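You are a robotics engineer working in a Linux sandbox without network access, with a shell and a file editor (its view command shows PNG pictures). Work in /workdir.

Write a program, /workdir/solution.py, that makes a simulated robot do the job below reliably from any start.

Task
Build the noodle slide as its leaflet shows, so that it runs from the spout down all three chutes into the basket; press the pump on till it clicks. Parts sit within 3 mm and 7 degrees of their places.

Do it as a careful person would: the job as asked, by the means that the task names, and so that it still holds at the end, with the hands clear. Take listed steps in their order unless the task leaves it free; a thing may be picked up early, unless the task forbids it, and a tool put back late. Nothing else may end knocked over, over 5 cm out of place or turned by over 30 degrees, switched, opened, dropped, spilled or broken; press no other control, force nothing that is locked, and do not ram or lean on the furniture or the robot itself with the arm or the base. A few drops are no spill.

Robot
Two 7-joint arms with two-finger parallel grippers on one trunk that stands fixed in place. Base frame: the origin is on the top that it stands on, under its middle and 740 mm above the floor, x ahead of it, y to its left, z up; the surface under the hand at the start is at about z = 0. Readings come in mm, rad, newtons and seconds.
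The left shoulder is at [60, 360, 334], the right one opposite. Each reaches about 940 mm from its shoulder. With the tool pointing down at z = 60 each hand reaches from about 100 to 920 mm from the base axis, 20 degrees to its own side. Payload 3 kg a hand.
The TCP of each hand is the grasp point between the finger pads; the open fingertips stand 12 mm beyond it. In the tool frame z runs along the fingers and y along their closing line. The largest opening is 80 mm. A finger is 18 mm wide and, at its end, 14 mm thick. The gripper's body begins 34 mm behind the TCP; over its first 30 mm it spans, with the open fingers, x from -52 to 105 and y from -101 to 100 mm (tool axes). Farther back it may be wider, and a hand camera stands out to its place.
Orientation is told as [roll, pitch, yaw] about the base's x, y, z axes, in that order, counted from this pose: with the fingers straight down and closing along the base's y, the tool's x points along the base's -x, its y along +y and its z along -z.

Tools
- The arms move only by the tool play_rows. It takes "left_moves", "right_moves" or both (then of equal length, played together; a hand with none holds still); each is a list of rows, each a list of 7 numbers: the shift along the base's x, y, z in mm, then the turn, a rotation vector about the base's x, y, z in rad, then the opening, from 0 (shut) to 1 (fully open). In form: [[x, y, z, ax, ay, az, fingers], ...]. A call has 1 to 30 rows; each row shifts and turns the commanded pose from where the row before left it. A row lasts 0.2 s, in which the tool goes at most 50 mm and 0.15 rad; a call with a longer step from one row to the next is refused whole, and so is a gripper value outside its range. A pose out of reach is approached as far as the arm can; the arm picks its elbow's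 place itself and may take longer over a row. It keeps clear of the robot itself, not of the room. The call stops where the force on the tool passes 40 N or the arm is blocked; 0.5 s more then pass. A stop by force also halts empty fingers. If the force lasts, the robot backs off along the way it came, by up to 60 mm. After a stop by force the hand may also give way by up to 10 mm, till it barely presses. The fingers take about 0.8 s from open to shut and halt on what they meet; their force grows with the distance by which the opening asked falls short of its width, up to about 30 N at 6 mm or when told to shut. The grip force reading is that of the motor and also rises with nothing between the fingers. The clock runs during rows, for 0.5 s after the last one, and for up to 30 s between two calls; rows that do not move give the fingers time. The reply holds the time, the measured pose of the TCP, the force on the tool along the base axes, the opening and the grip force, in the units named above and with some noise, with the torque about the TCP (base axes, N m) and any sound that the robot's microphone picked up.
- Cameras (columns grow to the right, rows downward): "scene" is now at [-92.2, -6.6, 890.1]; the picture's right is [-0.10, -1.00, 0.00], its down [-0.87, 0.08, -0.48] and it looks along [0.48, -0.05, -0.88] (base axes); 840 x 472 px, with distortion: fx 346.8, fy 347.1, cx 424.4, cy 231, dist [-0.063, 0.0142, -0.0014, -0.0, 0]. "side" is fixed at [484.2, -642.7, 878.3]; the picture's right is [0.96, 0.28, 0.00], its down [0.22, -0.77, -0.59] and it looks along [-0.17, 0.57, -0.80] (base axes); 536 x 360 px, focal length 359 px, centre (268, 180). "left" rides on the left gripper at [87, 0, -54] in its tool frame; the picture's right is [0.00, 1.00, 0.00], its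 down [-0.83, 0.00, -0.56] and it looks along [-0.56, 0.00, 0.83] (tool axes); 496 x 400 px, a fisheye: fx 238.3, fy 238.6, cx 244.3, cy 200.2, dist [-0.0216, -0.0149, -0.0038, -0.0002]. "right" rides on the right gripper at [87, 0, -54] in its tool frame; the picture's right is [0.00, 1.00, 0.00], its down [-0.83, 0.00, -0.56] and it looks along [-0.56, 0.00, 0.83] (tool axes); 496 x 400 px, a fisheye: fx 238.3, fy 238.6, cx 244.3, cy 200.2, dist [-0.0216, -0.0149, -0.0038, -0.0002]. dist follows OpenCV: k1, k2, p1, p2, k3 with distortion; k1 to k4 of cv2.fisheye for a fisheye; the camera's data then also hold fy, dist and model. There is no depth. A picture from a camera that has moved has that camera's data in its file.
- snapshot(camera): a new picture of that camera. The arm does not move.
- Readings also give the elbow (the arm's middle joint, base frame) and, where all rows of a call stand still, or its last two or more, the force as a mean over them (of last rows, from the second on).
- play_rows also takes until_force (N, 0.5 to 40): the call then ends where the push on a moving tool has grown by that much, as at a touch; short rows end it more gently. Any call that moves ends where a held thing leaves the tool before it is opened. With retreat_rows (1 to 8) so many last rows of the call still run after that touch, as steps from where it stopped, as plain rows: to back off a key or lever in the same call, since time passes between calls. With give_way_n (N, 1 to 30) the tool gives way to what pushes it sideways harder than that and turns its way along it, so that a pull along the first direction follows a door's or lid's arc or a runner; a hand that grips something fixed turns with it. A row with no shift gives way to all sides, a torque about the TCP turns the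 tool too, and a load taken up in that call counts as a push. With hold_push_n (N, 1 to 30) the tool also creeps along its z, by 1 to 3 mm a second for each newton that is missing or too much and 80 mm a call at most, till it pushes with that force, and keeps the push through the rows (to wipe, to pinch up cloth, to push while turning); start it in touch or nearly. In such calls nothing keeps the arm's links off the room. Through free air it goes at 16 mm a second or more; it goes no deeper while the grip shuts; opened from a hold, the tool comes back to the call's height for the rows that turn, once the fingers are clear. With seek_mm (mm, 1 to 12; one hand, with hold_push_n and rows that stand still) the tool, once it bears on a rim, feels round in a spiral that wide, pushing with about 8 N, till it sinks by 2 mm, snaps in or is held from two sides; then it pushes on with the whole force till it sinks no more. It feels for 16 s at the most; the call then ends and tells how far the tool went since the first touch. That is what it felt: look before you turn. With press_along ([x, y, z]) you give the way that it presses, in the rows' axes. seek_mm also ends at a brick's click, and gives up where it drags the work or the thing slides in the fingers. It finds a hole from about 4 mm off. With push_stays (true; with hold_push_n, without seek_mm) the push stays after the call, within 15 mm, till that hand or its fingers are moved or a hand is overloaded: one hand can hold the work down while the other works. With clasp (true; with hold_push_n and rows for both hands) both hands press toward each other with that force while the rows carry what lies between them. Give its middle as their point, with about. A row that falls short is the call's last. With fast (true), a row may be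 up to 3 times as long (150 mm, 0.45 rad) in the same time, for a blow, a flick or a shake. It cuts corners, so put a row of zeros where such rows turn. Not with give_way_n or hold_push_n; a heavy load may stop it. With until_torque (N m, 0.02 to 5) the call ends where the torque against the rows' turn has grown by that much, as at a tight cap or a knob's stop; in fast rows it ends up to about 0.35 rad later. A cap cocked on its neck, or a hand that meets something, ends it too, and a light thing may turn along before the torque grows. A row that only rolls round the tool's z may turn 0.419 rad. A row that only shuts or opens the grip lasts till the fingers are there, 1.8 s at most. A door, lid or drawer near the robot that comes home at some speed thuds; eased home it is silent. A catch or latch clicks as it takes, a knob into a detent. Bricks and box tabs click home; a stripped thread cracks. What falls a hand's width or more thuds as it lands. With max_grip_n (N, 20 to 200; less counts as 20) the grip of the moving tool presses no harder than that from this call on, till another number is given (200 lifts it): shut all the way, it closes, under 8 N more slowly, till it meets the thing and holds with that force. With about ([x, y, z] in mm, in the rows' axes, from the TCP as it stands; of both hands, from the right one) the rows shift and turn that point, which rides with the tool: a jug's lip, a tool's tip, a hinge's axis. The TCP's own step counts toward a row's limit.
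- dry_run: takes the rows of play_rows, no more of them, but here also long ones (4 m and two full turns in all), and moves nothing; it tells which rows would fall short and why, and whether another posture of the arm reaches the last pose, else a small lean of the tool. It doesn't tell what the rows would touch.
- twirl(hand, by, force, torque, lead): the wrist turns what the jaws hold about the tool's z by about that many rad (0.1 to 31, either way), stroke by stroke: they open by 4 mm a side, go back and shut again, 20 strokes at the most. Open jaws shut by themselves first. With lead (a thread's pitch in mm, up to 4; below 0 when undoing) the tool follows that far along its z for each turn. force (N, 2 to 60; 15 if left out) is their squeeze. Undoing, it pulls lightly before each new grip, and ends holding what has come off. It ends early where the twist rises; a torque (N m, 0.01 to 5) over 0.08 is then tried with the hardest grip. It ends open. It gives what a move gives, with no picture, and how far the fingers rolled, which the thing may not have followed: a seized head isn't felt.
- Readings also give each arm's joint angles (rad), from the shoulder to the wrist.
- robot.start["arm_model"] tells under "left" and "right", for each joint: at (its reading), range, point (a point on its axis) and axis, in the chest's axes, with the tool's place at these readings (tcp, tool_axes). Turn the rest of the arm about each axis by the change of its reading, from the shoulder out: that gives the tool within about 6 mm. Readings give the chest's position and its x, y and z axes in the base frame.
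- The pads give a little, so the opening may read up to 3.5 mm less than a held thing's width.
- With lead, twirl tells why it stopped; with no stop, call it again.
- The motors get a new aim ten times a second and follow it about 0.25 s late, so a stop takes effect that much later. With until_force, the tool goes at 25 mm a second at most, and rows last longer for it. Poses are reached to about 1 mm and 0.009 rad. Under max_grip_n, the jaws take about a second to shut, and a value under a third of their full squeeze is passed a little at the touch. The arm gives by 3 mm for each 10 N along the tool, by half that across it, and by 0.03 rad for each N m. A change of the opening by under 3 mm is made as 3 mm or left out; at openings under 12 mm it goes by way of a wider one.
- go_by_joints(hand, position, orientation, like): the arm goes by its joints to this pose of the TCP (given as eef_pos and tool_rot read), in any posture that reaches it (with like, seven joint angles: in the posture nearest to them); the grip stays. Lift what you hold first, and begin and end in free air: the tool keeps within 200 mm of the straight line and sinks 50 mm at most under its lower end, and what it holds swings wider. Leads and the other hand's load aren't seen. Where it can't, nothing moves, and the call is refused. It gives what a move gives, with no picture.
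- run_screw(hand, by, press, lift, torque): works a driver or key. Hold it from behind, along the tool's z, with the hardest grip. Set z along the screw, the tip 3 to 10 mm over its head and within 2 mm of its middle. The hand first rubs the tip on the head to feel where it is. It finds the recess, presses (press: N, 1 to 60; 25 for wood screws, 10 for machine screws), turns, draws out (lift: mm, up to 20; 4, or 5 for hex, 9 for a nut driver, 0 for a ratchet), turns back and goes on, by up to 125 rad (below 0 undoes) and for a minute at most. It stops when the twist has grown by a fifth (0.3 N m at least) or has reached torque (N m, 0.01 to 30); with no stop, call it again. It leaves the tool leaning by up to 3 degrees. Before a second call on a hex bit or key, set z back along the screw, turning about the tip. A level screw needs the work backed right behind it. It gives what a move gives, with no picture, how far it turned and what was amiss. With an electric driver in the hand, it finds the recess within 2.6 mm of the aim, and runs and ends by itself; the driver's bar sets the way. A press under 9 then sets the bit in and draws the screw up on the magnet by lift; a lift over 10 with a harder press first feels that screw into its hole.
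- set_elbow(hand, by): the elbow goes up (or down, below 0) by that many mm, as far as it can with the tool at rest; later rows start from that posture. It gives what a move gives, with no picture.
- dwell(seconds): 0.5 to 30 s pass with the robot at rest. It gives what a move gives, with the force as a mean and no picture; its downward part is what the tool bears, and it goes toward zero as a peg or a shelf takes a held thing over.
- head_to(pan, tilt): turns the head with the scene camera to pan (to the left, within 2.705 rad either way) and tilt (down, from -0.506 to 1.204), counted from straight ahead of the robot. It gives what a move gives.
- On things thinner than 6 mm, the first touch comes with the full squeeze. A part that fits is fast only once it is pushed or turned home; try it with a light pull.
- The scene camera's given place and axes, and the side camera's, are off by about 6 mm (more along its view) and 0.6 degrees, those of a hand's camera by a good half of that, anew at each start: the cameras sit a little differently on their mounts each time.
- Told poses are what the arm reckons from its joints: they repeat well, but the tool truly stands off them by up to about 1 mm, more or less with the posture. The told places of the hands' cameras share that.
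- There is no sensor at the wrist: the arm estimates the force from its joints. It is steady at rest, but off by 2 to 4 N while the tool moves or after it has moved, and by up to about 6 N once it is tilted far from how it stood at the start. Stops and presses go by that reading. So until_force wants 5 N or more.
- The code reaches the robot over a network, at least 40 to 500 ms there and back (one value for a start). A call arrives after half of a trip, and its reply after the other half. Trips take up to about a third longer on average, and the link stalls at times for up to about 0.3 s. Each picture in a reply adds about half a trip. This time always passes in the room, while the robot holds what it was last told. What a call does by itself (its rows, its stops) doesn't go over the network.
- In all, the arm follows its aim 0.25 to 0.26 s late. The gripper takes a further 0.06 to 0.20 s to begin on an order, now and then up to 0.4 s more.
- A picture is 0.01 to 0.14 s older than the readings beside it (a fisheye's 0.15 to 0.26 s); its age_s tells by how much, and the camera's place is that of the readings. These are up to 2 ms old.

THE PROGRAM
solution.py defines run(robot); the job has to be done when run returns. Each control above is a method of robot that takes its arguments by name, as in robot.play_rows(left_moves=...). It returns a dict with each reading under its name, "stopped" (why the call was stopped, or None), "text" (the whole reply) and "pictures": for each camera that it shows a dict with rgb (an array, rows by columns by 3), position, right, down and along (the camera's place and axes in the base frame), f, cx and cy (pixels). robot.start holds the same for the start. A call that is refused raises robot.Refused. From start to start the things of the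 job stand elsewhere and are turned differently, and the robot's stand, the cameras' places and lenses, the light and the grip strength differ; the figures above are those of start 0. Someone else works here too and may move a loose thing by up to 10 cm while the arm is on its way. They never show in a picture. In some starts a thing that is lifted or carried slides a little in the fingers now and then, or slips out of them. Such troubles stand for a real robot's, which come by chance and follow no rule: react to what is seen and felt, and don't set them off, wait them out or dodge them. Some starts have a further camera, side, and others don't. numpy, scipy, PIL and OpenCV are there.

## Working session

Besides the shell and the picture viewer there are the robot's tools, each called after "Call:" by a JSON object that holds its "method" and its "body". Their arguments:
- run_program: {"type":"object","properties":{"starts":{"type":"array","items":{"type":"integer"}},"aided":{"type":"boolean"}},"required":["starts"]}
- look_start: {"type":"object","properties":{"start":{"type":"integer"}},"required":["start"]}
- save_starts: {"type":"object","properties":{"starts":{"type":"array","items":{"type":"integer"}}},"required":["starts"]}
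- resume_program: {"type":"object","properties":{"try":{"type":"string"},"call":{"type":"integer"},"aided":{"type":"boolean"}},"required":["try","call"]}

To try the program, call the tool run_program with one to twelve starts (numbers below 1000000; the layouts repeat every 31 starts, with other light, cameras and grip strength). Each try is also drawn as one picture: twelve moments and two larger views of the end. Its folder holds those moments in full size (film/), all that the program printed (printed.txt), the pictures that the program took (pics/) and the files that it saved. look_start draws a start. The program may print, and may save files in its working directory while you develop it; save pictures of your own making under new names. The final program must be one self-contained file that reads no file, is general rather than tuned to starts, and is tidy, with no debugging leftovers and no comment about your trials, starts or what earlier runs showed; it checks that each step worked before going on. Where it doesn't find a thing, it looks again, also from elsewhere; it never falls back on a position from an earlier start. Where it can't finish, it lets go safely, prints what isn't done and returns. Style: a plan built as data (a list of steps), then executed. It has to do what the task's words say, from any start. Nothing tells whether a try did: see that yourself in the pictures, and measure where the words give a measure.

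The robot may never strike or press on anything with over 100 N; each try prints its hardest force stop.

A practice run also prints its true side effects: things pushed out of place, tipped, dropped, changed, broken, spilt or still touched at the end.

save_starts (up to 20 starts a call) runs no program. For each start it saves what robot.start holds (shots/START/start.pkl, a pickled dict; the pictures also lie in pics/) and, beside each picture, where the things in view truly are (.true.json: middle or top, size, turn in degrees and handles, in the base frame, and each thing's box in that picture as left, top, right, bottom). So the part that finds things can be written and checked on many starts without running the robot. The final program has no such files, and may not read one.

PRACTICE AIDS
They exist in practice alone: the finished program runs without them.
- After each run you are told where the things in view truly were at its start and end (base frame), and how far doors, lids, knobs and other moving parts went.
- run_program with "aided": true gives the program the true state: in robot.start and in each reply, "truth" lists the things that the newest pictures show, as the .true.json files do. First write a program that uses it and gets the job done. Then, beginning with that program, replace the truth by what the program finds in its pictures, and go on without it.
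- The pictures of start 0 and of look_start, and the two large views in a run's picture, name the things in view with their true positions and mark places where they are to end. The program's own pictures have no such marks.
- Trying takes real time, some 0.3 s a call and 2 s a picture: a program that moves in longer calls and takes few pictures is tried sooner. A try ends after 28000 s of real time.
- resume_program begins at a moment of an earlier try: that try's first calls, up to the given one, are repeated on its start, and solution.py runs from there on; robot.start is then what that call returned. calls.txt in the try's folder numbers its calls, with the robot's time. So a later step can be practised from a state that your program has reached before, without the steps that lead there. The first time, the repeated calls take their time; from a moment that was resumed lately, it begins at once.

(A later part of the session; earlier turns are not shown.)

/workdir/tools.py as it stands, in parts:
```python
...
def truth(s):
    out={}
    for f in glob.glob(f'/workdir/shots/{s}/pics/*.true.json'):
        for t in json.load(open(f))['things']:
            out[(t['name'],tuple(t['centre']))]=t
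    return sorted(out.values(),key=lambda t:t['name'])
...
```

```bash
cd /workdir && cat src/j_shop.py 
```

```text
# ---------------------------------------------------------------------------
# What is known about the workplace, and how the hands get about in it
# ---------------------------------------------------------------------------

LEVELS = (0.0, BASIN_FLOOR, 8.0)    # what a part can stand on: the table, the basin, a board
HIGH = 400.0            # a hand at this height is well above everything
UNSEEN_TOP = 170.0      # no part stands higher on the table than this
PARTS_REACH = 560.0     # the parts lie up to this far to either side of the basin


@dataclass
class Hold:
    hand: str
    part: Thing
    grasp: Grasp


def viewpoint(target, distance, yaw, elevation):
    """The tool pose from which the hand's camera looks at a point."""
    tool = turn(Z, yaw) @ turn(Y, elevation - 56) @ FINGERS_DOWN
    camera = tool @ CAMERA_ON_TOOL
    return shift(np.asarray(target) - camera[:3, 2] * distance - place_of(camera)) @ tool


class Shop:
    def __init__(self, rig):
        self.rig = rig
        self.basin = None
        self.scenery, self.loose = [], []
        self.stacks = {site: [] for site in (*POSTS, "ring")}
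        self.floor = UNSEEN_TOP
        self.hold = None
        self.failed = {hand: [] for hand in SIDE}

    @property
    def middle(self):
        return self.basin.middle[1] if self.basin else 0.0

    @property
    def built(self):
        return [part for stack in self.stacks.values() for part in stack]

    def things(self, *without):
        return [thing for thing in (self.basin, *self.scenery, *self.built, *self.loose, self.hold and self.hold.part)
                if thing is not None and thing not in without]

    def stance(self, hand):
        stance = Stance(hand, self.rig.tool(hand), self.rig.posture(hand), self.rig.width(hand))
        if self.hold and self.hold.hand == hand:
            stance.load = load_of(self.hold.part.kind, self.hold.grasp)
        return stance

    def resting(self, hand):
        tool = shift(380, SIDE[hand] * max(450, SIDE[hand] * self.middle + 420), 450) @ FINGERS_DOWN
        return Stance(hand, tool, self.rig.arms[hand].postures(tool, (0.0,))[0][0, 0])

    def room(self, hand, without=None, other=None):
        bounds = np.array([[-300, min(-620, self.middle - 620)], [780, self.middle + 640]])
        things = self.things(without, self.hold and self.hold.part)
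        return Room(self.rig, hand, things, other or self.stance(OTHER[hand]), bounds, self.floor)

    # Moving

    def go(self, hand, poses):
        stopped = self.rig.play(hand, [*poses, poses[-1]])["stopped"]
        distance, angle = gap_between(self.rig.tool(hand), poses[-1])
        if stopped or distance > 5 or angle > 3:
            raise Trouble(f"the {hand} hand ended {distance:.0f} mm and {angle:.0f} degrees short ({stopped})")

    def climb(self, hand):
        stance = self.stance(hand)
        if stance.tool[2, 3] < HIGH - 10:
            way = self.room(hand).ascent(stance, HIGH)
            self.rig.play(hand, way[0] if way else evenly([stance.tool, raised(stance.tool, HIGH - stance.tool[2, 3])]))
            if self.rig.tool(hand)[2, 3] < HIGH - 70:
                raise Trouble(f"the {hand} hand can't get up")

    def rest(self, hand):
        resting = self.resting(hand)
        if max(gap_between(self.rig.tool(hand), resting.tool)) > 8:
            self.climb(hand)
            self.rig.jump(hand, resting.tool, resting.q)

    def withdraw(self, hand):
        """Takes an empty hand from near the other one back to its resting place."""
        self.rig.slide(hand, backed(self.rig.tool(hand), STAND_OFF), 10)
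        resting = self.resting(hand)
        if not self.travel(hand, resting.tool, resting.q):
            self.rest(hand)

    def travel(self, hand, goal, q):
        """Brings a hand to a pose, if there is a clear way. An empty one takes up the posture q on the way."""
        room, stance = self.room(hand), self.stance(hand)
        way = room.path(stance, goal, q)
        if not len(stance.load) and (way is None or np.abs(way[1].q - q).max() > 0.4):
            above = room.ascent(Stance(hand, goal, q, stance.opening), HIGH)
            if above:
                self.climb(hand)
                self.rig.jump(hand, above[0][-1], above[1])
                way = [*above[0][::-1], goal], None
        if way:
            self.go(hand, way[0])
        return way is not None

    # Looking

    def look_from(self, hand, *viewpoints):
        """Pictures from the viewpoints, or from near them, as far as the hand can get there."""
        views = []
        for target, distance, yaw, elevation in viewpoints:
            room, stance = self.room(hand), self.stance(hand)
            for swing in (0, 20, -20, 40, -40, 70, -70):
                tool = viewpoint(target, distance, yaw + swing, elevation)
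                postures = room.postures(tool, stance.opening, stance.q)
                if postures and room.is_clear(stance, [tool], ROOMY) and self.travel(hand, tool, postures[0][1]):
                    views.append(self.rig.look(hand))
                    break
        return views

    def look_over(self, hand):
        """Pictures of the basin and of the table on this hand's side of it."""
        side, centre = SIDE[hand], place_of(self.basin.pose)
        y = centre[1] + side * 310
        views = self.look_from(
            hand, (centre, 320, -75 * side, 60), (centre + 60 * X, 380, 0, 75), (centre, 320, 50 * side, 60),
            ((350, y + 50 * side, 20), 340, 60 * side, 58), ((430, y, 20), 340, 0, 62),
            ((300, y, 20), 380, 0, 90), ((330, y, 20), 340, -150 * side, 60))
        self.rest(hand)
        return views

    def find_basin(self):
        for pan, aside in ((0.25, 0), (0.0, 150), (0.55, 150), (-0.4, 0)):
            for hand in SIDE:
                tool = shift(-aside, 0, aside / 2) @ self.resting(hand).tool
                self.climb(hand)
                self.rig.jump(hand, tool, self.rig.arms[hand].postures(tool, (0.0,))[0][0, 0])
            self.rig.call("head_to", pan=pan, tilt=1.1)
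            found = find(BASIN, [self.rig.look("scene")], [], (200, -300), (520, 450), 1)
            if found:
                return found[0]
        raise Trouble("the basin is not to be seen")

    def survey(self):
        """Finds the basin, the leaflet and the parts, and how the hands' cameras sit on their mounts."""
        self.basin = self.find_basin()
        centre = place_of(self.basin.pose)
        for hand in SIDE:
            self.rest(hand)
        views = [view for hand in SIDE for view in self.look_over(hand)]
        self.basin = best_fit(BASIN, [self.basin.pose, self.basin.pose @ turn(Z, 180)], views, [], (14, 10, 7, 5))[1]
        self.calibrate(views, (12, 9, 7, 5, 4, 3, 2, 2))
        self.scenery = find(LEAFLET, views, self.things(), (500, centre[1] - 250), (750, centre[1] + 250), 1)
        self.take_stock(views)
        self.calibrate(views, (3, 2, 2))

    def calibrate(self, views, reaches):
        fit([self.basin], views, self.things(self.basin), reaches, upright_tie(self.basin, 0.2, 0.1),
            [self.rig.mounts[hand] for hand in SIDE])
        note("basin", self.basin.pose, likeness(self.basin, views, []), *self.rig.mounts.values())  #DEV

    def missing(self, kind):
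        return kind.count - sum(thing.kind is kind for thing in self.things())

    def take_stock(self, views):
        """Drops the loose parts that the views show to be gone, and looks in them for all that are missing."""
        for part in list(self.loose):
            others = self.things(part)
            open_views = [view for view in views if not hidden_by(others, view.eye, part.middle[None])[0]]
            close = nearest_views(open_views, part.middle, 4)
            if len(close) > 1 and self.sight(part, close, 0.4, 1)[0] < 0.8 * CONVINCING:
                note("gone", part.kind.name, part.pose)  #DEV
                self.loose.remove(part)
        low, high = (100, self.middle - PARTS_REACH), (630, self.middle + PARTS_REACH)
        for kind in filter(self.missing, PARTS):
            for part in find(kind, views, self.things(), low, high, self.missing(kind)):
                self.loose.append(part)
                self.refine(part, part.views)
        self.floor = FLOOR

    def look_again(self, place):
        """Finds out what has moved near a place; where a part stays missing, goes over the whole table."""
        self.floor = UNSEEN_TOP
        hand = "left" if place[1] > self.middle else "right"
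        self.rest(OTHER[hand])
        self.climb(hand)
        side, target = SIDE[hand], (max(place[0], 260), place[1], 20)
        self.take_stock(self.look_from(hand, (target, 320, -110 * side, 62), (target, 330, -40 * side, 60),
                                       (target, 330, 0, 85), (target, 330, 45 * side, 62)))
        if any(map(self.missing, PARTS)):
            self.floor = UNSEEN_TOP
            self.take_stock(self.look_over(hand) + self.look_over(OTHER[hand]))

    def sight(self, part, views, mm, degrees, reaches=(3, 2, 2)):
        """The pose near the known one that fits the views, as (likeness, pose)."""
        seen, others = Thing(part.kind, part.pose), self.things(part)
        fit([seen], views, others, reaches, {seen: (part.pose, stiffness(part.pose, part.pose, [mm] * 3 + [degrees] * 3))})
        return likeness(seen, views, others), seen.pose

    def refine(self, part, views):
        """Fits a loose part to all views of it, and stands it straight where they allow that."""
        others = self.things(part)
        fit([part], views, others, (3, 2))
        if part.kind.keyed:
            settle_peg(part, views, others)
        fit([part], views, others, (2, 2))
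        level = min(LEVELS, key=lambda z: abs(z - part.pose[2, 3]))
        if tilt_of(part.pose) < 7 and abs(level - part.pose[2, 3]) < 2.5:
            straight = Thing(part.kind, part.pose)
            fit([straight], views, others, (3, 2, 2), upright_tie(straight, level, 0.15))
            if likeness(straight, views, others) > 0.85 * likeness(part, views, others):
                part.pose = straight.pose
        note(part.kind.name, part.pose, likeness(part, views, others))  #DEV

    def sight_basin(self, view):
        """Follows the basin, and what is built on it, to where the view shows it."""
        seen = Thing(BASIN, self.basin.pose)
        guess = upright(*place_of(seen.pose)[:2], 0, yaw_of(seen.pose))
        others = self.things(self.basin)
        fit([seen], [view], others, (5, 3, 2, 2), {seen: (guess, stiffness(guess, guess, [20, 20, 0.7, 0.15, 0.15, 10]))})
        score = likeness(seen, [view], others)
        note("   basin seen", inv(self.basin.pose) @ seen.pose, score)  #DEV
        if score < CONVINCING:
            raise Trouble("the basin is not where it was")
        move = seen.pose @ inv(self.basin.pose)
        for thing in (self.basin, *self.built):
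            thing.pose = move @ thing.pose

    def sight_loose(self, part, view):
        """Checks that a loose part is still where it was, and adds the view to those of it."""
        score, pose = self.sight(part, [view], 1, 3, (6, 4, 3, 2))
        aside = np.cross(apply(pose, part.kind.mesh.middle) - part.middle, unit(part.middle - view.eye))
        note("   loose seen", inv(part.pose) @ pose, score, np.linalg.norm(aside))  #DEV
        if score < CONVINCING or np.linalg.norm(aside) > 2.5:
            self.loose.remove(part)
            raise Trouble(f"the {part.kind.name} is not where it was")
        part.views = [view, *part.views[:5]]
        self.refine(part, part.views)

    def sight_held(self, *views):
        """Finds how the part now sits in the fingers. Tells whether it is seen there."""
        hold, tool = self.hold, self.rig.tool(self.hold.hand)
        part, others = hold.part, self.things(hold.part)
        before = tool @ inv(hold.grasp.tool)
        pads, tried = tool @ shift(0, 0, PAD_MIDDLE), []
        slips = [(sunk, Y * pitch) for sunk in (0, 6, 12) for pitch in (0, 12, -12, 28, -28)]
        for sunk, swing in slips + [(0, X * 4), (0, X * -4), (0, Z * 5), (0, Z * -5)]:
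            seen = Thing(part.kind, raised(pads @ spin(np.radians(swing)) @ inv(pads) @ before, -sunk))
            for reaches in ((8, 6, 4, 3), (2, 2)):
                fit([seen], views, others, reaches, {seen: (seen.pose, stiffness(seen.pose, pads, [1.5, 1, 1.5, 3, 3, 3]))})
                if part.kind.keyed and len(reaches) > 2:
                    settle_peg(seen, views, others)
            tried.append((likeness(seen, views, others), seen.pose))
            if len(tried) == 1 and tried[0][0] > 2 * CONVINCING and np.linalg.norm(seen.middle - apply(before, part.kind.mesh.middle)) < 2:
                break
        score, part.pose = max(tried, key=lambda entry: entry[0])
        note("   held seen", inv(tool) @ part.pose @ inv(before) @ tool, score, len(tried))  #DEV
        if score > 0.75 * CONVINCING:
            hold.grasp = Grasp(inv(part.pose) @ tool, hold.grasp.width, 0.0)
        return score > 0.75 * CONVINCING

    def sight_placed(self, part, seat, view):
        """Finds a part that stands free over its seat, at any height on the peg. Tells whether it is seen there."""
        others, tried = self.things(part), []
        for height in (0, 4, 8, 12):
            seen = Thing(part.kind, raised(seat, height))
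            fit([seen], [view], others, (5, 4, 3, 2, 2), {seen: (seen.pose, stiffness(seen.pose, seen.pose, [0.5, 0.5, 3, 1, 1, 3]))})
            tried.append((likeness(seen, [view], others), seen.pose))
        score, part.pose = max(tried, key=lambda entry: entry[0])
        note("   placed", inv(seat) @ part.pose, score, np.array([t[0] * 100 for t in tried]).round())  #DEV
        return score > CONVINCING

    def seats(self, step):
        """The poses in which the step's part is in its place."""
        if step.site == "ring":
            return [self.basin.pose @ shift(*RING, BASIN_FLOOR) @ turn(Z, yaw) for yaw in range(0, 360, 30)]
        stack = self.stacks[step.site]
        top = stack[-1].pose @ shift(0, 0, stack[-1].kind.top) if stack else self.basin.pose @ shift(*POSTS[step.site][1:], POST_TOP)
        return [top @ turn(Z, heading) for heading in step.headings]
```

```bash
cd /workdir && cat src/k_work.py src/l_job.py devtail.py dev.py t13.py t15.py pv.py
```

```text
# ---------------------------------------------------------------------------
# Taking, passing and fitting parts
# ---------------------------------------------------------------------------

@dataclass
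class Step:
    kind: Kind
    site: str
    headings: tuple = (0, 90, 180, 270)     # degrees from the basin's x axis that the part may face
    clicks: bool = False


class Builder:
    def __init__(self, shop):
        self.shop, self.rig = shop, shop.rig

    def planner(self, part, step):
        return Planner(self.shop, part, self.shop.seats(step))

    def travel(self, hand, goal, q):
        if not self.shop.travel(hand, goal, q):
            raise Trouble(f"the {hand} hand finds no clear way")

    def choose(self, step):
        parts = [part for part in self.shop.loose if part.kind is step.kind]
        for part in sorted(parts, key=lambda part: tilt_of(part.pose) // 10 * 1000 + np.linalg.norm(part.middle - self.shop.basin.middle)):
            pick = self.planner(part, step).best_pick(SIDE)
            if pick:
                return part, pick
        raise Trouble(f"no {step.kind.name} can be taken")

    def grip(self, hand, part, grasp):
        """Goes in from the stand-off and shuts the fingers on the part."""
        tool = part.pose @ grasp.tool
        self.rig.slide(hand, backed(tool, STAND_OFF - 10))
        stopped = self.rig.slide(hand, tool, 5, until_force=10)
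        if stopped:
            raise Trouble(f"the fingers met something on their way to the {part.kind.name}")
        self.rig.fingers(hand, 0)
        note("   gripped", part.kind.name, self.rig.width(hand), inv(tool) @ self.rig.tool(hand), self.rig.force(hand))  #DEV
        if abs(self.rig.width(hand) - grasp.width + 1) > 4:
            raise Trouble(f"the fingers missed the {part.kind.name}")

    def take(self, step):
        part, pick = self.choose(step)
        hand = pick.hand
        self.shop.rest(OTHER[hand])
        for _ in range(3):
            note("pick", hand, part.pose, part.pose @ pick.grasp.tool, pick.grasp.lean)  #DEV
            before, planned = part.pose, part.pose @ pick.grasp.tool
            self.rig.fingers(hand, pick.grasp.width + LEEWAY)
            self.travel(hand, backed(planned, STAND_OFF), pick.q)
            self.shop.sight_loose(part, self.rig.look(hand))
            pick = self.planner(part, step).best_pick([hand], planned)
            if pick is None:
                raise Trouble(f"the {part.kind.name} can't be taken")
            if gap_between(part.pose @ pick.grasp.tool, planned)[1] < 20:
                break
        self.travel(hand, backed(part.pose @ pick.grasp.tool, STAND_OFF), pick.q)
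        self.grip(hand, part, pick.grasp)
        self.shop.loose.remove(part)
        self.shop.hold = Hold(hand, part, Grasp(inv(part.pose) @ self.rig.tool(hand), pick.grasp.width, 0))
        self.rig.slide(hand, raised(self.rig.tool(hand), LIFT), 5, until_force=15)
        self.check_hold()

    def check_hold(self):
        hold = self.shop.hold
        view = self.rig.look(hold.hand)
        if not self.shop.sight_held(view):
            raise Trouble(f"the {hold.part.kind.name} is not in the fingers as it should be")
        return view

    def let_go(self, hand, width):
        self.rig.fingers(hand, width + LEEWAY)

    def hand_over(self, plan):
        hold, taker = self.shop.hold, plan.taker.hand
        giver, part = hold.hand, hold.part
        self.shop.rest(taker)
        self.travel(giver, plan.meeting @ hold.grasp.tool, plan.giver_q)
        self.rig.fingers(taker, plan.taker.grasp.width + LEEWAY)
        self.travel(taker, backed(plan.meeting @ plan.taker.grasp.tool, STAND_OFF), plan.taker.q)
        before = self.rig.tool(giver) @ inv(hold.grasp.tool)
        self.shop.sight_held(self.rig.look(giver), self.rig.look(taker))
        spin = yaw_of(inv(before) @ part.pose) if part.kind.round_body else 0
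        grasp = Grasp(turn(Z, -spin) @ plan.taker.grasp.tool, plan.taker.grasp.width, 0)
        self.grip(taker, part, grasp)
        self.let_go(giver, hold.grasp.width)
        self.shop.hold = Hold(taker, part, Grasp(inv(part.pose) @ self.rig.tool(taker), grasp.width, 0))
        self.shop.withdraw(giver)
        self.check_hold()

    def find_socket(self):
        """Shows the held part's foot to the other hand's camera, to learn how its socket is turned."""
        shop, hold = self.shop, self.shop.hold
        hand, viewer, side = hold.hand, OTHER[hold.hand], SIDE[hold.hand]
        shop.rest(viewer)
        for x, lean in ((430, 30), (360, 15), (480, 40)):
            room, stance = shop.room(hand), shop.stance(hand)
            shown = shift(x, np.clip(shop.middle, -100, 100) + 60 * side, 330) @ turn(X, -lean * side)
            tools = [shown @ turn(Z, yaw) @ hold.grasp.tool for yaw in range(0, 360, 45)]
            options = [(cost, tool, q) for tool in tools for cost, q in room.postures(tool, stance.opening, stance.q)[:1]]
            if any(shop.travel(hand, tool, q) for _, tool, q in sorted(options, key=lambda entry: entry[0])):
                views = shop.look_from(viewer, (place_of(shown), 150, 65 * side, -25))
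                seen = views and shop.sight_held(self.rig.look(hand), *views)
                shop.withdraw(viewer)
                note("   socket", seen and settle_peg(Thing(hold.part.kind, hold.part.pose), views, []))  #DEV
                if seen and settle_peg(Thing(hold.part.kind, hold.part.pose), views, []) > CONVINCING:
                    return
        raise Trouble(f"the {hold.part.kind.name}'s socket is not to be seen")

    def bring(self, step):
        """Gets the held part over its place."""
        turn_known = step.kind.top or not step.kind.keyed
        for _ in range(5):
            hold = self.shop.hold
            plan = self.planner(hold.part, step).onward(self.shop.stance(hold.hand), hold.grasp)
            if plan is None:
                break
            if isinstance(plan, HandOver):
                note("hand over", plan.meeting @ hold.grasp.tool, plan.meeting @ plan.taker.grasp.tool)  #DEV
                self.hand_over(plan)
            elif not turn_known:
                self.find_socket()
                turn_known = True
            else:
                note("deliver", hold.hand, plan.seat @ hold.grasp.tool)  #DEV
                self.travel(hold.hand, raised(plan.seat @ hold.grasp.tool, HOVER), plan.q)
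                return self.shop.sight_basin(self.check_hold())
        raise Trouble(f"the {step.kind.name} can't be brought to its place")

    def nearest_seat(self, step, part):
        return min(self.shop.seats(step), key=lambda seat: gap_between(seat, part.pose)[1])

    def lower(self, seat):
        """Lets the held part down till it bears. Tells how high over the seat that is."""
        hold = self.shop.hold
        hand, tool = hold.hand, seat @ hold.grasp.tool
        above = raised(tool, PEG_LENGTH + 3)
        self.rig.slide(hand, above, 8)
        self.rig.settle(hand, above)
        self.rig.slide(hand, raised(self.rig.tool(hand), -PEG_LENGTH - 4), 1.5, until_force=7)
        note("   lowered", step_between(tool, self.rig.tool(hand)) * [1, 1, 1, 57, 57, 57], self.rig.force(hand))  #DEV
        return self.rig.tool(hand)[2, 3] - tool[2, 3]

    def slip_on(self, step):
        """Sets the part on the tip of its peg and slackens the fingers, so that it slides home between them."""
        hold = self.shop.hold
        hand, part = hold.hand, hold.part
        seat = self.nearest_seat(step, part)
        for twist in (0, 5, -5, 0):
            if self.lower(seat @ turn(Z, twist)) < 3:
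                return
            self.rig.fingers(hand, hold.grasp.width + 5)
            seen = self.shop.sight_placed(part, seat @ turn(Z, twist), self.rig.look(hand))
            if seen and part.pose[2, 3] - seat[2, 3] < 8:
                return
            self.rig.fingers(hand, 0)
            hold.grasp = Grasp(inv(part.pose) @ self.rig.tool(hand), hold.grasp.width, 0.0) if seen else hold.grasp
            self.rig.slide(hand, raised(self.rig.tool(hand), 5), 3)
            self.shop.sight_basin(self.check_hold())
            seat = min(self.shop.seats(step), key=lambda new: gap_between(new, seat)[1])
        raise Trouble(f"the {part.kind.name} does not go onto its peg")

    def leave(self, step):
        """Lets go, and checks that the part is in its place."""
        hold = self.shop.hold
        hand, part = hold.hand, hold.part
        self.rig.fingers(hand, hold.grasp.width + LEEWAY)
        self.rig.slide(hand, raised(self.rig.tool(hand), STAND_OFF), 10)
        part.pose = self.nearest_seat(step, part)
        view = self.rig.look(hand)
        self.shop.sight_basin(view)
        self.shop.hold, seat = None, self.nearest_seat(step, part)
        if not self.shop.sight_placed(part, seat, view) or part.pose[2, 3] - seat[2, 3] > 8:
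            raise Trouble(f"the {part.kind.name} is not in its place")
        square = yaw_of(self.shop.basin.pose)
        part.pose = upright(*place_of(part.pose)[:2], seat[2, 3], square + wrap(yaw_of(part.pose) - square, 90 if part.kind.top else 360))
        self.shop.stacks[step.site].append(part)

    def press_home(self, part):
        """Presses on the part's peg with shut fingers till it clicks."""
        shop, rig = self.shop, self.rig
        tip = part.pose @ shift(0, 0, part.kind.top + PEG_LENGTH + 9)
        options = []
        for hand, yaw in itertools.product(SIDE, range(0, 360, 30)):
            above = raised(tip @ turn(Z, yaw) @ FINGERS_DOWN, 30)
            options += [(cost, hand, above, q) for cost, q in shop.room(hand, other=shop.resting(OTHER[hand])).postures(above, 0, rig.posture(hand))[:1]]
        _, hand, above, q = min(options, key=lambda entry: entry[0])
        shop.rest(OTHER[hand])
        self.travel(hand, above, q)
        rig.fingers(hand, 0)
        for force in (5, 10, 10, 10):
            reply = rig.play(hand, poses_between(rig.tool(hand), raised(above, -50), 2, 0.1), until_force=force)
            note("   pressed", rig.tool(hand)[2, 3] - tip[2, 3], rig.force(hand), reply["text"][-200:] if "click" in reply["text"] else "")  #DEV
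            if "click" in reply["text"]:
                break
        rig.slide(hand, raised(above, 30), 10)
        rig.fingers(hand, MAX_OPENING)
        shop.sight_placed(Thing(part.kind, part.pose), part.pose, rig.look(hand))

    def recover(self, hand):
        """Takes stock after some trouble."""
        shop, rig = self.shop, self.rig
        hold = shop.hold
        if hold and rig.width(hold.hand) > hold.grasp.width - 4 and rig.asked[hold.hand] == 0:
            raise Trouble("held")
        shop.hold = None
        place = place_of(rig.tool(hand))
        if rig.asked[hand] == 0:
            rig.fingers(hand, 60)
        rig.slide(hand, backed(rig.tool(hand), 30), 10)
        rig.call("dwell", seconds=2)
        shop.look_again(place)

    def carry_out(self, step):
        for _ in range(3):
            try:
                if not self.shop.hold:
                    self.take(step)
                self.bring(step)
                self.slip_on(step)
                self.leave(step)
                if step.clicks:
                    self.press_home(self.shop.stacks[step.site][-1])
                return
            except Trouble as trouble:
                print(f"{step.kind.name}: {trouble}")
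                note("TROUBLE", trouble)  #DEV
                self.recover(self.rig.last_moved)
        raise Trouble(f"the {step.kind.name} is not in its place")


# ---------------------------------------------------------------------------
# The job, in the leaflet's order
# ---------------------------------------------------------------------------

PLAN = [
    Step(DISH, "red post"),
    Step(BASKET, "ring"),
    Step(PUMP, "black post", clicks=True),
    Step(JOINT, "first green post"),
    Step(CHUTE, "first green post", headings=(180,)),
    *[Step(JOINT, "second green post")] * 2,
    Step(CHUTE, "second green post", headings=(-90,)),
    *[Step(JOINT, "third green post")] * 3,
    Step(CHUTE, "third green post", headings=(0,)),
    Step(RISER, "black post"),
    Step(SPOUT, "black post", headings=(0,)),
]


def build(shop, steps):
    builder = Builder(shop)
    while steps:
        dump(shop)  #DEV
        note("STEP", steps[0].kind.name, steps[0].site)  #DEV
        builder.carry_out(steps[0])
        steps.pop(0)


def run(robot):
    shop, steps = Shop(Rig(robot)), list(PLAN)
    try:
        shop.survey()
        build(shop, steps)
    except Trouble as trouble:
        print("Giving up:", trouble)
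        print("Not done:", ", ".join(f"{step.kind.name} ({step.site})" for step in steps))
    for hand in SIDE:
        shop.rest(hand)

import pickle, time, traceback, os
def ps(v):
    if isinstance(v,np.ndarray) and v.shape==(4,4):
        if abs(v[2,2])>.9 and np.linalg.norm(v[:3,3])<25 and gap_between(np.eye(4),v)[1]<25:
            return '<%.1f %.1f %.1f|%.1f %.1f %.1f>'%tuple(step_between(np.eye(4),v)*[1,1,1,57.3,57.3,57.3])
        w=v@FINGERS_DOWN if v[2,2]<-.5 else v
        return '(%.1f %.1f %.1f y%.1f t%.1f)'%(*v[:3,3],yaw_of(w),tilt_of(w))
    if isinstance(v,np.ndarray): return str(v.round(1).tolist()).replace(',','')
    if isinstance(v,float): return '%.2f'%v
    return str(v)
NOTES=[];REC=[None]
def note(*a):
    line=('%d '%REC[0].n if REC[0] else '')+' '.join(ps(v) for v in a);NOTES.append(line)
    if VERBOSE: print(line)
VERBOSE=False
class Recorder:
    def __init__(s,robot,n=0): s.robot=robot;s.start=robot.start;s.Refused=robot.Refused;s.log=[];s.n=n;REC[0]=s
    def __getattr__(s,name):
        def call(**k):
            s.n+=1
            try: r=getattr(s.robot,name)(**k)
            except s.Refused as e:
                s.log.append((name,k,'REFUSED '+str(e)));note('REFUSED',name,e);raise
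            s.log.append((name,k,dict(r)))
            if r.get('stopped') and name!='dry_run': note('   stop:',r['stopped'][:90])
            for key in r:
                if 'sound' in key or 'heard' in key: note('   sound:',key,r[key])
            return r
        return call
def dev_run(robot,body):
    rec=Recorder(robot);t0=time.process_time()
    try: body(rec)
    except Exception: traceback.print_exc();NOTES.append(traceback.format_exc())
    print('calls',rec.n,'pics',sum(c[0]=='snapshot' for c in rec.log),'cpu %.0f'%(time.process_time()-t0),'clock',[c[2]['time'] for c in rec.log if 'time' in c[2] and not isinstance(c[2],str)][-1:])
    pickle.dump((STATES,RAW),open('states.pkl','wb'));pickle.dump((dict(robot.start),rec.log,rec.n-len(rec.log)),open('log.pkl','wb'));open('notes.txt','w').write('\n'.join(NOTES)+'\n')
def resumed(robot):
    S=pickle.load(open('/workdir/shots/0/start.pkl','rb'))
    robot.start={**S,**robot.start};return Rig(robot)
STATES={};RAW={};KN={k.name:k for k in (LEAFLET,BASIN,PAD,*PARTS)}
def dump(shop):
    if not isinstance(shop.rig.robot,Recorder): return
    def th(t):
        for v in t.views:
            if id(v) not in RAW:
                d={k:x for k,x in v.__dict__.items() if k not in('colours','mount')};d['rgb']=v.rgb.astype('u1');d['pads']=[]
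                d['cam']=[c for c,m in shop.rig.mounts.items() if m is v.mount][0];RAW[id(v)]=d;KEEP.append(v)
        return t.kind.name,t.pose.copy(),[id(v) for v in t.views]
    STATES[REC[0].n]=dict(basin=th(shop.basin),scenery=[th(t) for t in shop.scenery],loose=[th(t) for t in shop.loose],
        stacks={k:[th(t) for t in v] for k,v in shop.stacks.items()},mounts={k:m.copy() for k,m in shop.rig.mounts.items()},asked=dict(shop.rig.asked),state={k:v for k,v in shop.rig.state.items() if k!='pictures'})
KEEP=[]
def restore(rig,run,n=None):
    import glob
    S,raw=pickle.load(open(glob.glob(f'/workdir/runs/{run}*/states.pkl')[0],'rb'));S=S[n or min(S)];shop=Shop(rig);V={}
    for c in rig.mounts: rig.mounts[c][:]=S['mounts'][c]
    def view(i):
        if i not in V:
            v=V[i]=View.__new__(View);v.__dict__.update(raw[i]);v.rgb=v.rgb.astype('f4');v.colours=colour_maps(v.rgb);v.mount=rig.mounts[v.cam]
        return V[i]
    def th(t): return Thing(KN[t[0]],t[1],[view(i) for i in t[2]])
    shop.basin=th(S['basin']);shop.scenery=[th(t) for t in S['scenery']];shop.loose=[th(t) for t in S['loose']]
    shop.stacks={k:[th(t) for t in v] for k,v in S['stacks'].items()};rig.asked=S['asked'];shop.floor=FLOOR;shop.saved=S
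    return shop
def resume(robot,run,n,steps=None):
    def body(rec):
        rec.n=n;shop=restore(resumed(rec),run,n)
        try: build(shop,steps or PLAN[len(shop.built):])
        except Trouble as t: print('Giving up:',t)
        for h in SIDE: shop.rest(h)
    dev_run(robot,body)
import glob,time,sys
for f in sorted(glob.glob('/workdir/src/[a-w]_*.py')): exec(compile(open(f).read(),f,'exec'))
exec(open('/workdir/devtail.py').read())
import tools
from tools import save,grid,up,log,load,pickle
np.set_printoptions(precision=2,suppress=True,linewidth=200)
_S=load(0);ARMS={h:Arm(_S,h) for h in('left','right')}
def tool_of(s,h):
    T=shift(s[h+'_eef_pos']);T[:3,:3]=Rotation.from_euler('xyz',s[h+'_tool_rot']).as_matrix();return T@FINGERS_DOWN
class Fake:
    Refused=KeyError
    def __init__(s): s.start=_S
    def snapshot(s,camera): return {'pictures':{camera:s.pic}}
def mkviews(L,mounts=None):
    rig=Rig(Fake());V=[]
    if mounts: rig.mounts=mounts
    for l in L:
        rig.state=l['state'];rig.robot.pic=l['pic'];v=rig.look(l['cam']);v.cam=l['cam'];v.tag=l['tag'];v.tool=rig.tool(v.cam) if v.cam in SIDE else None;V.append(v)
    return V,rig.mounts
def kind_of(name):
    if 'board' in name: return None
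    for k in (LEAFLET,BASIN,*PARTS):
        if k.name in name: return k
def mstr(m): return step_between(np.eye(4),m)*[1,1,1,57.3,57.3,57.3]
def ref(s):
    th,M=pickle.load(open('/workdir/ref.pkl','rb'))[s];V,M=mkviews(tools.slog(s),M)
    return [Thing(KN[n],p) for n,p in th],V,M
class Sim:
    """kinematics only"""
    Refused=KeyError
    def __init__(s,start=None):
        s.start=dict(start or _S);s.q={h:np.array(s.start[h+'_joint angles']) for h in SIDE};s.w={h:80. for h in SIDE};s.stop={h:0 for h in SIDE}
        s.cmd={h:tool_of(s.start,h) for h in SIDE};s.n=0
    def reply(s):
        r={'stopped':None,'text':''};s.n+=1
        for h in SIDE:
            T=ARMS[h].tools(s.q[h])[0];r[h+'_eef_pos']=place_of(T);r[h+'_tool_rot']=Rotation.from_matrix((T@FINGERS_DOWN)[:3,:3]).as_euler('xyz')
            r[h+'_joint angles']=s.q[h];r[h+'_grip_width']=s.w[h];r[h+'_wrist_force']=[0,0,0]
        return r
    def play_rows(s,**k):
        for h in SIDE:
            T=ARMS[h].tools(s.q[h])[0]
            for row in k.get(h+'_moves',[]):
                assert np.linalg.norm(row[:3])<=50 and np.linalg.norm(row[3:6])<=.15,row
                T=nudged(T,np.array(row[:6]));s.q[h]=ARMS[h].solve(s.q[h],T,8)[0][0];s.w[h]=max(row[6]*80,s.stop[h])
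        return s.reply()
    def go_by_joints(s,hand,position,orientation,like):
        s.q[hand]=np.array(like);return s.reply()
    def head_to(s,**k): return s.reply()
    def dry_run(s,**k): return {}
def world(run,robot=None):
    if isinstance(run,int): th,M=pickle.load(open('/workdir/ref.pkl','rb'))[run]
    else: th,M=pickle.load(open(glob.glob(f'/workdir/runs/{run}*/world.pkl')[0],'rb'))
    shop=Shop(Rig(robot or Sim()));T=[Thing(KN[n],p) for n,p in th]
    shop.basin=[t for t in T if t.kind is BASIN][0];shop.scenery=[t for t in T if t.kind is LEAFLET];shop.loose=[t for t in T if t.kind in PARTS]
    for c in shop.rig.mounts: shop.rig.mounts[c][:]=M[c]
    shop.floor=FLOOR
    if not robot:
        for h in SIDE: shop.rest(h)
    return shop
class Replay:
    def __init__(s,run):
        s.start,s.log,s.n0=(*pickle.load(open(glob.glob(f'/workdir/runs/{run}*/log.pkl')[0],'rb')),0)[:3];s.n=0;REC[0]=s
    class Refused(Exception): pass
    def __getattr__(s,name):
        def call(**k):
            if s.n>=len(s.log): raise SystemExit('log ends')
            n,kk,r=s.log[s.n];s.n+=1
            if n!=name: raise SystemExit(f'diverged at {s.n}: {name} for {n}')
            if isinstance(r,str): raise s.Refused(r)
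            return r
        return call
def logviews(run,mounts=None):
    """call number -> view"""
    R=Replay(run);rig=Rig(Fake());rig.state=dict(R.start);V={};REC[0]=None
    if mounts: rig.mounts=mounts
    for i,(n,k,rep) in enumerate(R.log,1+R.n0):
        if n=='snapshot':
            rig.robot.pic=rep['pictures'][k['camera']];V[i]=v=rig.look(k['camera']);v.cam=k['camera'];v.state=dict(rig.state);v.age=rig.robot.pic['age_s']
            v.tool=rig.tool(v.cam) if v.cam in SIDE else None
        elif not isinstance(rep,str) and n!='dry_run': rig.state.update(rep)
    return V
def state(run,n=None,sim=False):
    rig=Rig(Sim());shop=restore(rig,run,n)
    if sim:
        for h in SIDE: rig.robot.q[h]=np.array(shop.saved['state'][h+'_joint angles'])
        rig.state.update(rig.robot.reply())
    return shop
from t15 import *
for r in eval(sys.argv[1]):
    shop=world(r);B=Builder(shop);line=str(r)
    for st in STEPS:
        t0=time.process_time()
        try:
            part,pick=B.choose(st);pl=B.planner(part,st)
            line+=' %s:%s%.0f/%.0f'%(st.kind.name[:2],pick.hand[0],tilt_of(part.pose@pick.grasp.tool@FINGERS_DOWN),pick.grasp.lean)
        except Trouble as e:
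            line+=' %s:FAIL'%st.kind.name[:2];part=[p for p in shop.loose if p.kind is st.kind][0]
        dt=time.process_time()-t0
        if dt>6: line+='(%.0fs)'%dt
        shop.loose.remove(part);part.pose=shop.seats(st)[0];shop.stacks[st.site].append(part)
    print(line,flush=True)
from dev import *
_=[Step(DISH,'red post'),Step(BASKET,'ring'),Step(PUMP,'black post')]
STEPS=PLAN
def upto(r,k):
    shop=world(r);B=Builder(shop)
    for st in STEPS[:k]:
        part=min([p for p in shop.loose if p.kind is st.kind],key=lambda part: tilt_of(part.pose) // 10 * 1000 + np.linalg.norm(part.middle - shop.basin.middle))
        shop.loose.remove(part);part.pose=shop.seats(st)[0];shop.stacks[st.site].append(part)
    return shop,B,STEPS[k]
if __name__=='__main__':
  shop,B,st=upto(eval(sys.argv[1]),int(sys.argv[2]))
  for part in [p for p in shop.loose if p.kind is st.kind]:
    print(ps(part.pose),part.middle);pl=B.planner(part,st)
    for h in SIDE:
        P=sorted(itertools.islice(pl.picks(h),60),key=lambda e:e[0]);print(h,len(P))
        for c,p,l in P[:int(sys.argv[3]) if len(sys.argv)>3 else 5]:
            T=pl.takers(h,p.grasp,True)
            print(' ',round(c,1),ps(part.pose@p.grasp.tool),'lean %.0f'%p.grasp.lean,p.grasp.tool[:3,3].round(),'takers',len(T),[len(pl.meetings(h,p.grasp,o)) for o in T[:3]],pl.hand_over(l,p.grasp) is not None)
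from dev import *
V=logviews(sys.argv[1]);I=eval(sys.argv[2]) if len(sys.argv)>2 else [];f=float(sys.argv[3]) if len(sys.argv)>3 else 1
if not I: print(list(V));sys.exit()
ims=[]
for i in I:
    im=up(V[i].rgb.astype('u1')[::-1,::-1][:,30:-30].copy(),f);cv2.putText(im,str(i),(3,18),0,.6,(255,255,0),2);ims.append(im)
save('a.png',grid(ims,min(len(ims),int(1750/ims[0].shape[1]))))
```

View /workdir/start0/pics/000_scene.png

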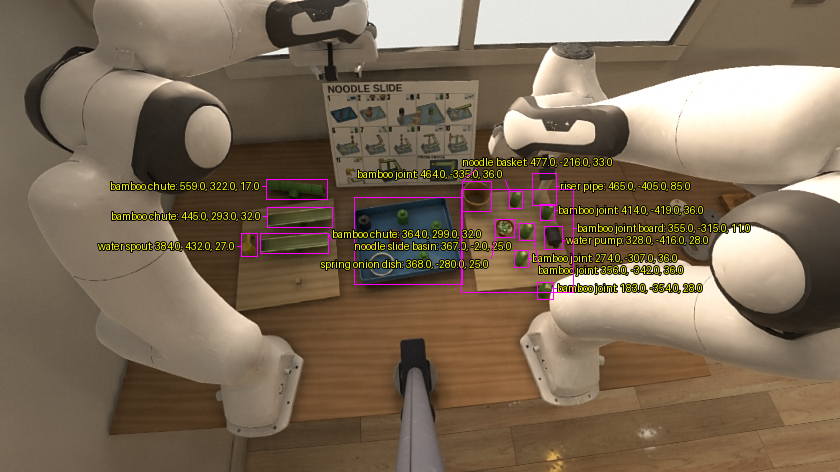

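```bash
cd /workdir && ls runs/ runs/015*/ && cat runs/015*/notes.txt | tail -40; cat tools.py; cat t9.py; python - <<'E'
from tools import *
import json
for t in truth(0): print(t)
E
```

```text
runs/:
003_start0
004_start0
005_start30
006_start6
007_start30
008_start0
008_start14
008_start18
008_start21
008_start23
008_start24
008_start3
008_start9
009_start11
009_start5
010_start5
011_start5
012_start5
013_start11
014_start11
015_start11

runs/015_start11/:
calls.txt
film
film.png
log.pkl
notes.txt
pics
printed.txt
solution.py
states.pkl
75 STEP basket ring
77 pick right (478.2 -124.1 8.1 y-108.2 t0.0) (489.6 -89.5 49.1 y161.8 t12.5) 12.50
80    loose seen <0.3 -0.1 -0.2|0.1 0.0 -0.0> 0.29 0.21
80 basket (477.8 -124.2 8.0 y-109.4 t0.0) 0.26
84    gripped basket 3.30 <-0.1 0.8 -1.4|-0.4 -0.5 0.4> [-2.0 -2.2 3.7]
86    held seen <0.3 0.2 -0.8|2.6 0.0 -0.2> 0.31 19
86 deliver right (331.2 186.5 45.6 y120.9 t15.5)
88    held seen <0.3 -0.1 -0.6|-0.1 -0.3 -0.3> 0.31 19
88    basin seen <0.3 1.8 -0.4|0.0 -0.1 0.2> 0.30
91    lowered [0.2 0.0 0.4 0.1 0.2 -0.0] [-0.9 -2.1 2.3]
94    basin seen <-0.3 0.6 0.2|0.0 0.1 0.1> 0.26
94    placed <0.0 -0.0 -0.2|0.1 -0.1 0.0> 0.36 [36.0 36.0 26.0 9.0]
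94 STEP pump black post
96 pick left (254.8 -116.7 27.9 y-172.8 t89.7) (218.7 -121.5 29.5 y-172.4 t44.7) 45.00
97 TROUBLE the left hand finds no clear way
110 pick left (254.8 -116.7 27.9 y-172.8 t89.7) (218.7 -121.5 29.5 y-172.4 t44.7) 45.00
111 TROUBLE the left hand finds no clear way
127 pick left (254.8 -116.7 27.9 y-172.8 t89.7) (218.7 -121.5 29.5 y-172.4 t44.7) 45.00
128 TROUBLE the left hand finds no clear way
import pickle, json, numpy as np, cv2, glob, os
def load(s): return pickle.load(open(f'/workdir/shots/{s}/start.pkl','rb'))
def truth(s):
    out={}
    for f in glob.glob(f'/workdir/shots/{s}/pics/*.true.json'):
        for t in json.load(open(f))['things']:
            out[(t['name'],tuple(t['centre']))]=t
    return sorted(out.values(),key=lambda t:t['name'])
def save(name,img): cv2.imwrite('/workdir/tmp/'+name,img[:,:,::-1] if img.ndim==3 else img)
def grid(ims,n):
    h=max(i.shape[0] for i in ims); w=max(i.shape[1] for i in ims)
    rows=(len(ims)+n-1)//n
    G=np.zeros((rows*h,n*w,3),np.uint8)
    for k,i in enumerate(ims):
        if i.ndim==2: i=np.dstack([i]*3)
        G[k//n*h:k//n*h+i.shape[0],k%n*w:k%n*w+i.shape[1]]=i
    return G
def up(i,f): return cv2.resize(i,None,fx=f,fy=f,interpolation=cv2.INTER_CUBIC)
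from explib import rpy2R
def proj(P,W):
    W=np.asarray(W,float)-P['position']
    x=W@P['right'];y=W@P['down'];z=W@P['along'];k=P.get('dist',np.zeros(5))
    if P.get('model')=='fisheye':
        r=np.hypot(x,y)+1e-9;t=np.arctan2(r,z);t2=t*t
        s=t*(1+t2*(k[0]+t2*(k[1]+t2*(k[2]+t2*k[3]))))/r
        a,b=x*s,y*s
    else:
        a=x/z;b=y/z;r2=a*a+b*b;s=1+r2*(k[0]+r2*(k[1]+r2*k[4]))
        a,b=a*s+2*k[2]*a*b+k[3]*(r2+2*a*a),b*s+k[2]*(r2+2*b*b)+2*k[3]*a*b
    return np.stack([a*P['f']+P['cx'],b*P.get('fy',P['f'])+P['cy']],-1)
def planeview(P,o,u,v,ur,vr,res=.5,step=20,gain=1):
    us=np.arange(ur[0],ur[1],res);vs=np.arange(vr[0],vr[1],res)
    W=o+us[None,:,None]*np.array(u)+vs[:,None,None]*np.array(v)
    m=proj(P,W).astype('f4');im=cv2.remap(P['rgb'],m[...,0],m[...,1],cv2.INTER_CUBIC)
    im=np.clip(im*float(gain),0,255).astype('u1')
    if step:
      ov=im.copy()
      for a in np.arange(np.ceil(ur[0]/step)*step,ur[1],step):
        c=int((a-ur[0])/res);cv2.line(ov,(c,0),(c,9999),(0,255,255),1);cv2.putText(im,str(int(a)),(c+1,10),0,.35,(255,255,0))
      for a in np.arange(np.ceil(vr[0]/step)*step,vr[1],step):
        c=int((a-vr[0])/res);cv2.line(ov,(0,c),(9999,c),(0,255,255),1);cv2.putText(im,str(int(a)),(1,c-1),0,.35,(255,255,0))
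      im=cv2.addWeighted(im,.8,ov,.2,0)
    return im
def log(n): return pickle.load(open(glob.glob(f'/workdir/runs/{n:03d}_*')[0]+'/log.pkl','rb'))
def slog(s):
    f=glob.glob(f'/workdir/runs/008_start{s}/log.pkl') or glob.glob(f'/workdir/runs/00[67]_start{s}/log.pkl')
    return pickle.load(open(f[0],'rb'))[:17]
SURVEYS=[0,3,6,9,14,18,21,23,24,30]
from dev import *
import dev
dev.DEBUG=len(sys.argv)>2
def err(t,T):
    o=min((o for o in T if o.kind is t.kind),key=lambda o:np.linalg.norm(o.middle-t.middle),default=t)
    a=np.degrees(np.arccos(np.clip(o.pose[:3,2]@t.pose[:3,2],-1,1))) if t.kind.round_body else gap_between(o.pose,t.pose)[1]
    return np.linalg.norm(o.middle-t.middle),a
for s in (eval(sys.argv[1]) if len(sys.argv)>1 else tools.SURVEYS):
    T=ref(s)[0];V,M=mkviews(tools.slog(s));t0=time.process_time()
    B=find(BASIN,V[:1],[],(200,-250),(520,450),1)
    if not B: print(s,'no basin');continue
    b=B[0];line='%d basin0 %.1f/%.1f'%(s,*err(b,T))
    b=best_fit(BASIN,[b.pose,b.pose@turn(Z,180)],V[1:],[],(14,10,7,5))[1];line+=' %.1f/%.1f'%err(b,T)
    fit([b],V,reaches=(8,6,4,3,2,2),ties=upright_tie(b,0,.02),mounts=[M['left'],M['right'],M['scene']]);line+=' %.1f/%.1f'%err(b,T)
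    known=[b];y=b.pose[1,3]
    for K in(LEAFLET,*PARTS):
        F=find(K,V,known,(110,y-560) if K is not LEAFLET else (500,y-250),(620,y+560) if K is not LEAFLET else (750,y+250),K.count)
        if K is LEAFLET and F: F=[best_fit(K,[F[0].pose@shift(d,0,0) for d in range(-180,181,20)],nearest_views(V,F[0].middle,7),known,(12,8,5,3))[1]]
        sc=[likeness(t,nearest_views(V,t.middle,7),known) for t in F];known+=F
        E=[err(t,T) for t in F]
        line+=' | %s %s%.2f %.1f/%.0f'%(K.name[:3],'' if len(F)==K.count else 'MISSING%d '%(K.count-len(F)),min(sc,default=0),max([e[0] for e in E],default=0),max([e[1] for e in E],default=0))
    print(line,'t%.0f'%(time.process_time()-t0))
{'name': 'bamboo chute', 'centre': [559.0, 322.0, 17.0], 'size': [176.0, 40.0, 49.0], 'yaw': 73.0, 'tilt': 80, 'foot_top_z': [-8.0, 42.0], 'box': [306, 24, 413, 88]}
{'name': 'bamboo chute', 'centre': [364.0, 299.0, 32.0], 'size': [176.0, 40.0, 49.0], 'yaw': -85.0, 'tilt': 0, 'foot_top_z': [8.0, 57.0]}
{'name': 'bamboo chute', 'centre': [445.0, 293.0, 32.0], 'size': [176.0, 40.0, 49.0], 'yaw': -83.0, 'tilt': 0, 'foot_top_z': [8.0, 57.0], 'box': [287, -47, 429, 31]}
{'name': 'bamboo joint', 'centre': [414.0, -419.0, 36.0], 'size': [30.0, 30.0, 56.0], 'yaw': -106.0, 'tilt': 0, 'foot_top_z': [8.0, 64.0]}
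{'name': 'bamboo joint', 'centre': [274.0, -307.0, 36.0], 'size': [30.0, 30.0, 56.0], 'yaw': 21.0, 'tilt': 0, 'foot_top_z': [8.0, 64.0]}
{'name': 'bamboo joint', 'centre': [183.0, -354.0, 28.0], 'size': [30.0, 30.0, 56.0], 'yaw': 161.0, 'tilt': 0, 'foot_top_z': [0.0, 56.0]}
{'name': 'bamboo joint', 'centre': [464.0, -335.0, 36.0], 'size': [30.0, 30.0, 56.0], 'yaw': -18.0, 'tilt': 0, 'foot_top_z': [8.0, 64.0], 'box': [18, 40, 37, 65]}
{'name': 'bamboo joint', 'centre': [163.0, -421.0, 15.0], 'size': [30.0, 30.0, 56.0], 'yaw': 101.0, 'tilt': 90, 'foot_top_z': [-3.0, 32.0]}
{'name': 'bamboo joint', 'centre': [356.0, -342.0, 36.0], 'size': [30.0, 30.0, 56.0], 'yaw': -159.0, 'tilt': 0, 'foot_top_z': [8.0, 64.0]}
{'name': 'bamboo joint board', 'centre': [355.0, -315.0, 11.0], 'size': [270.0, 310.0, 22.0], 'yaw': -90.0, 'tilt': 0, 'foot_top_z': [0.0, 22.0], 'box': [11, -29, 116, 82]}
{'name': 'noodle basket', 'centre': [477.0, -216.0, 33.0], 'size': [82.0, 82.0, 50.0], 'yaw': -14.0, 'tilt': 0, 'foot_top_z': [8.0, 58.0], 'box': [14, -7, 93, 79]}
{'name': 'noodle slide basin', 'centre': [367.0, -2.0, 25.0], 'size': [270.0, 220.0, 50.0], 'yaw': -85.0, 'tilt': 0, 'foot_top_z': [0.0, 50.0], 'box': [46, -54, 251, 49]}
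{'name': 'riser pipe', 'centre': [465.0, -405.0, 85.0], 'size': [24.0, 24.0, 154.0], 'yaw': -90.0, 'tilt': 0, 'foot_top_z': [8.0, 162.0]}
{'name': 'spring onion dish', 'centre': [368.0, -280.0, 25.0], 'size': [54.0, 54.0, 34.0], 'yaw': 90.0, 'tilt': 0, 'foot_top_z': [8.0, 42.0]}
{'name': 'water pump', 'centre': [328.0, -416.0, 28.0], 'size': [40.0, 40.0, 59.0], 'yaw': 172.0, 'tilt': 90, 'foot_top_z': [8.0, 48.0]}
{'name': 'water spout', 'centre': [384.0, 432.0, 27.0], 'size': [64.0, 28.0, 36.0], 'yaw': 4.0, 'tilt': 2, 'foot_top_z': [8.0, 46.0], 'box': [401, -15, 433, 14]}
```

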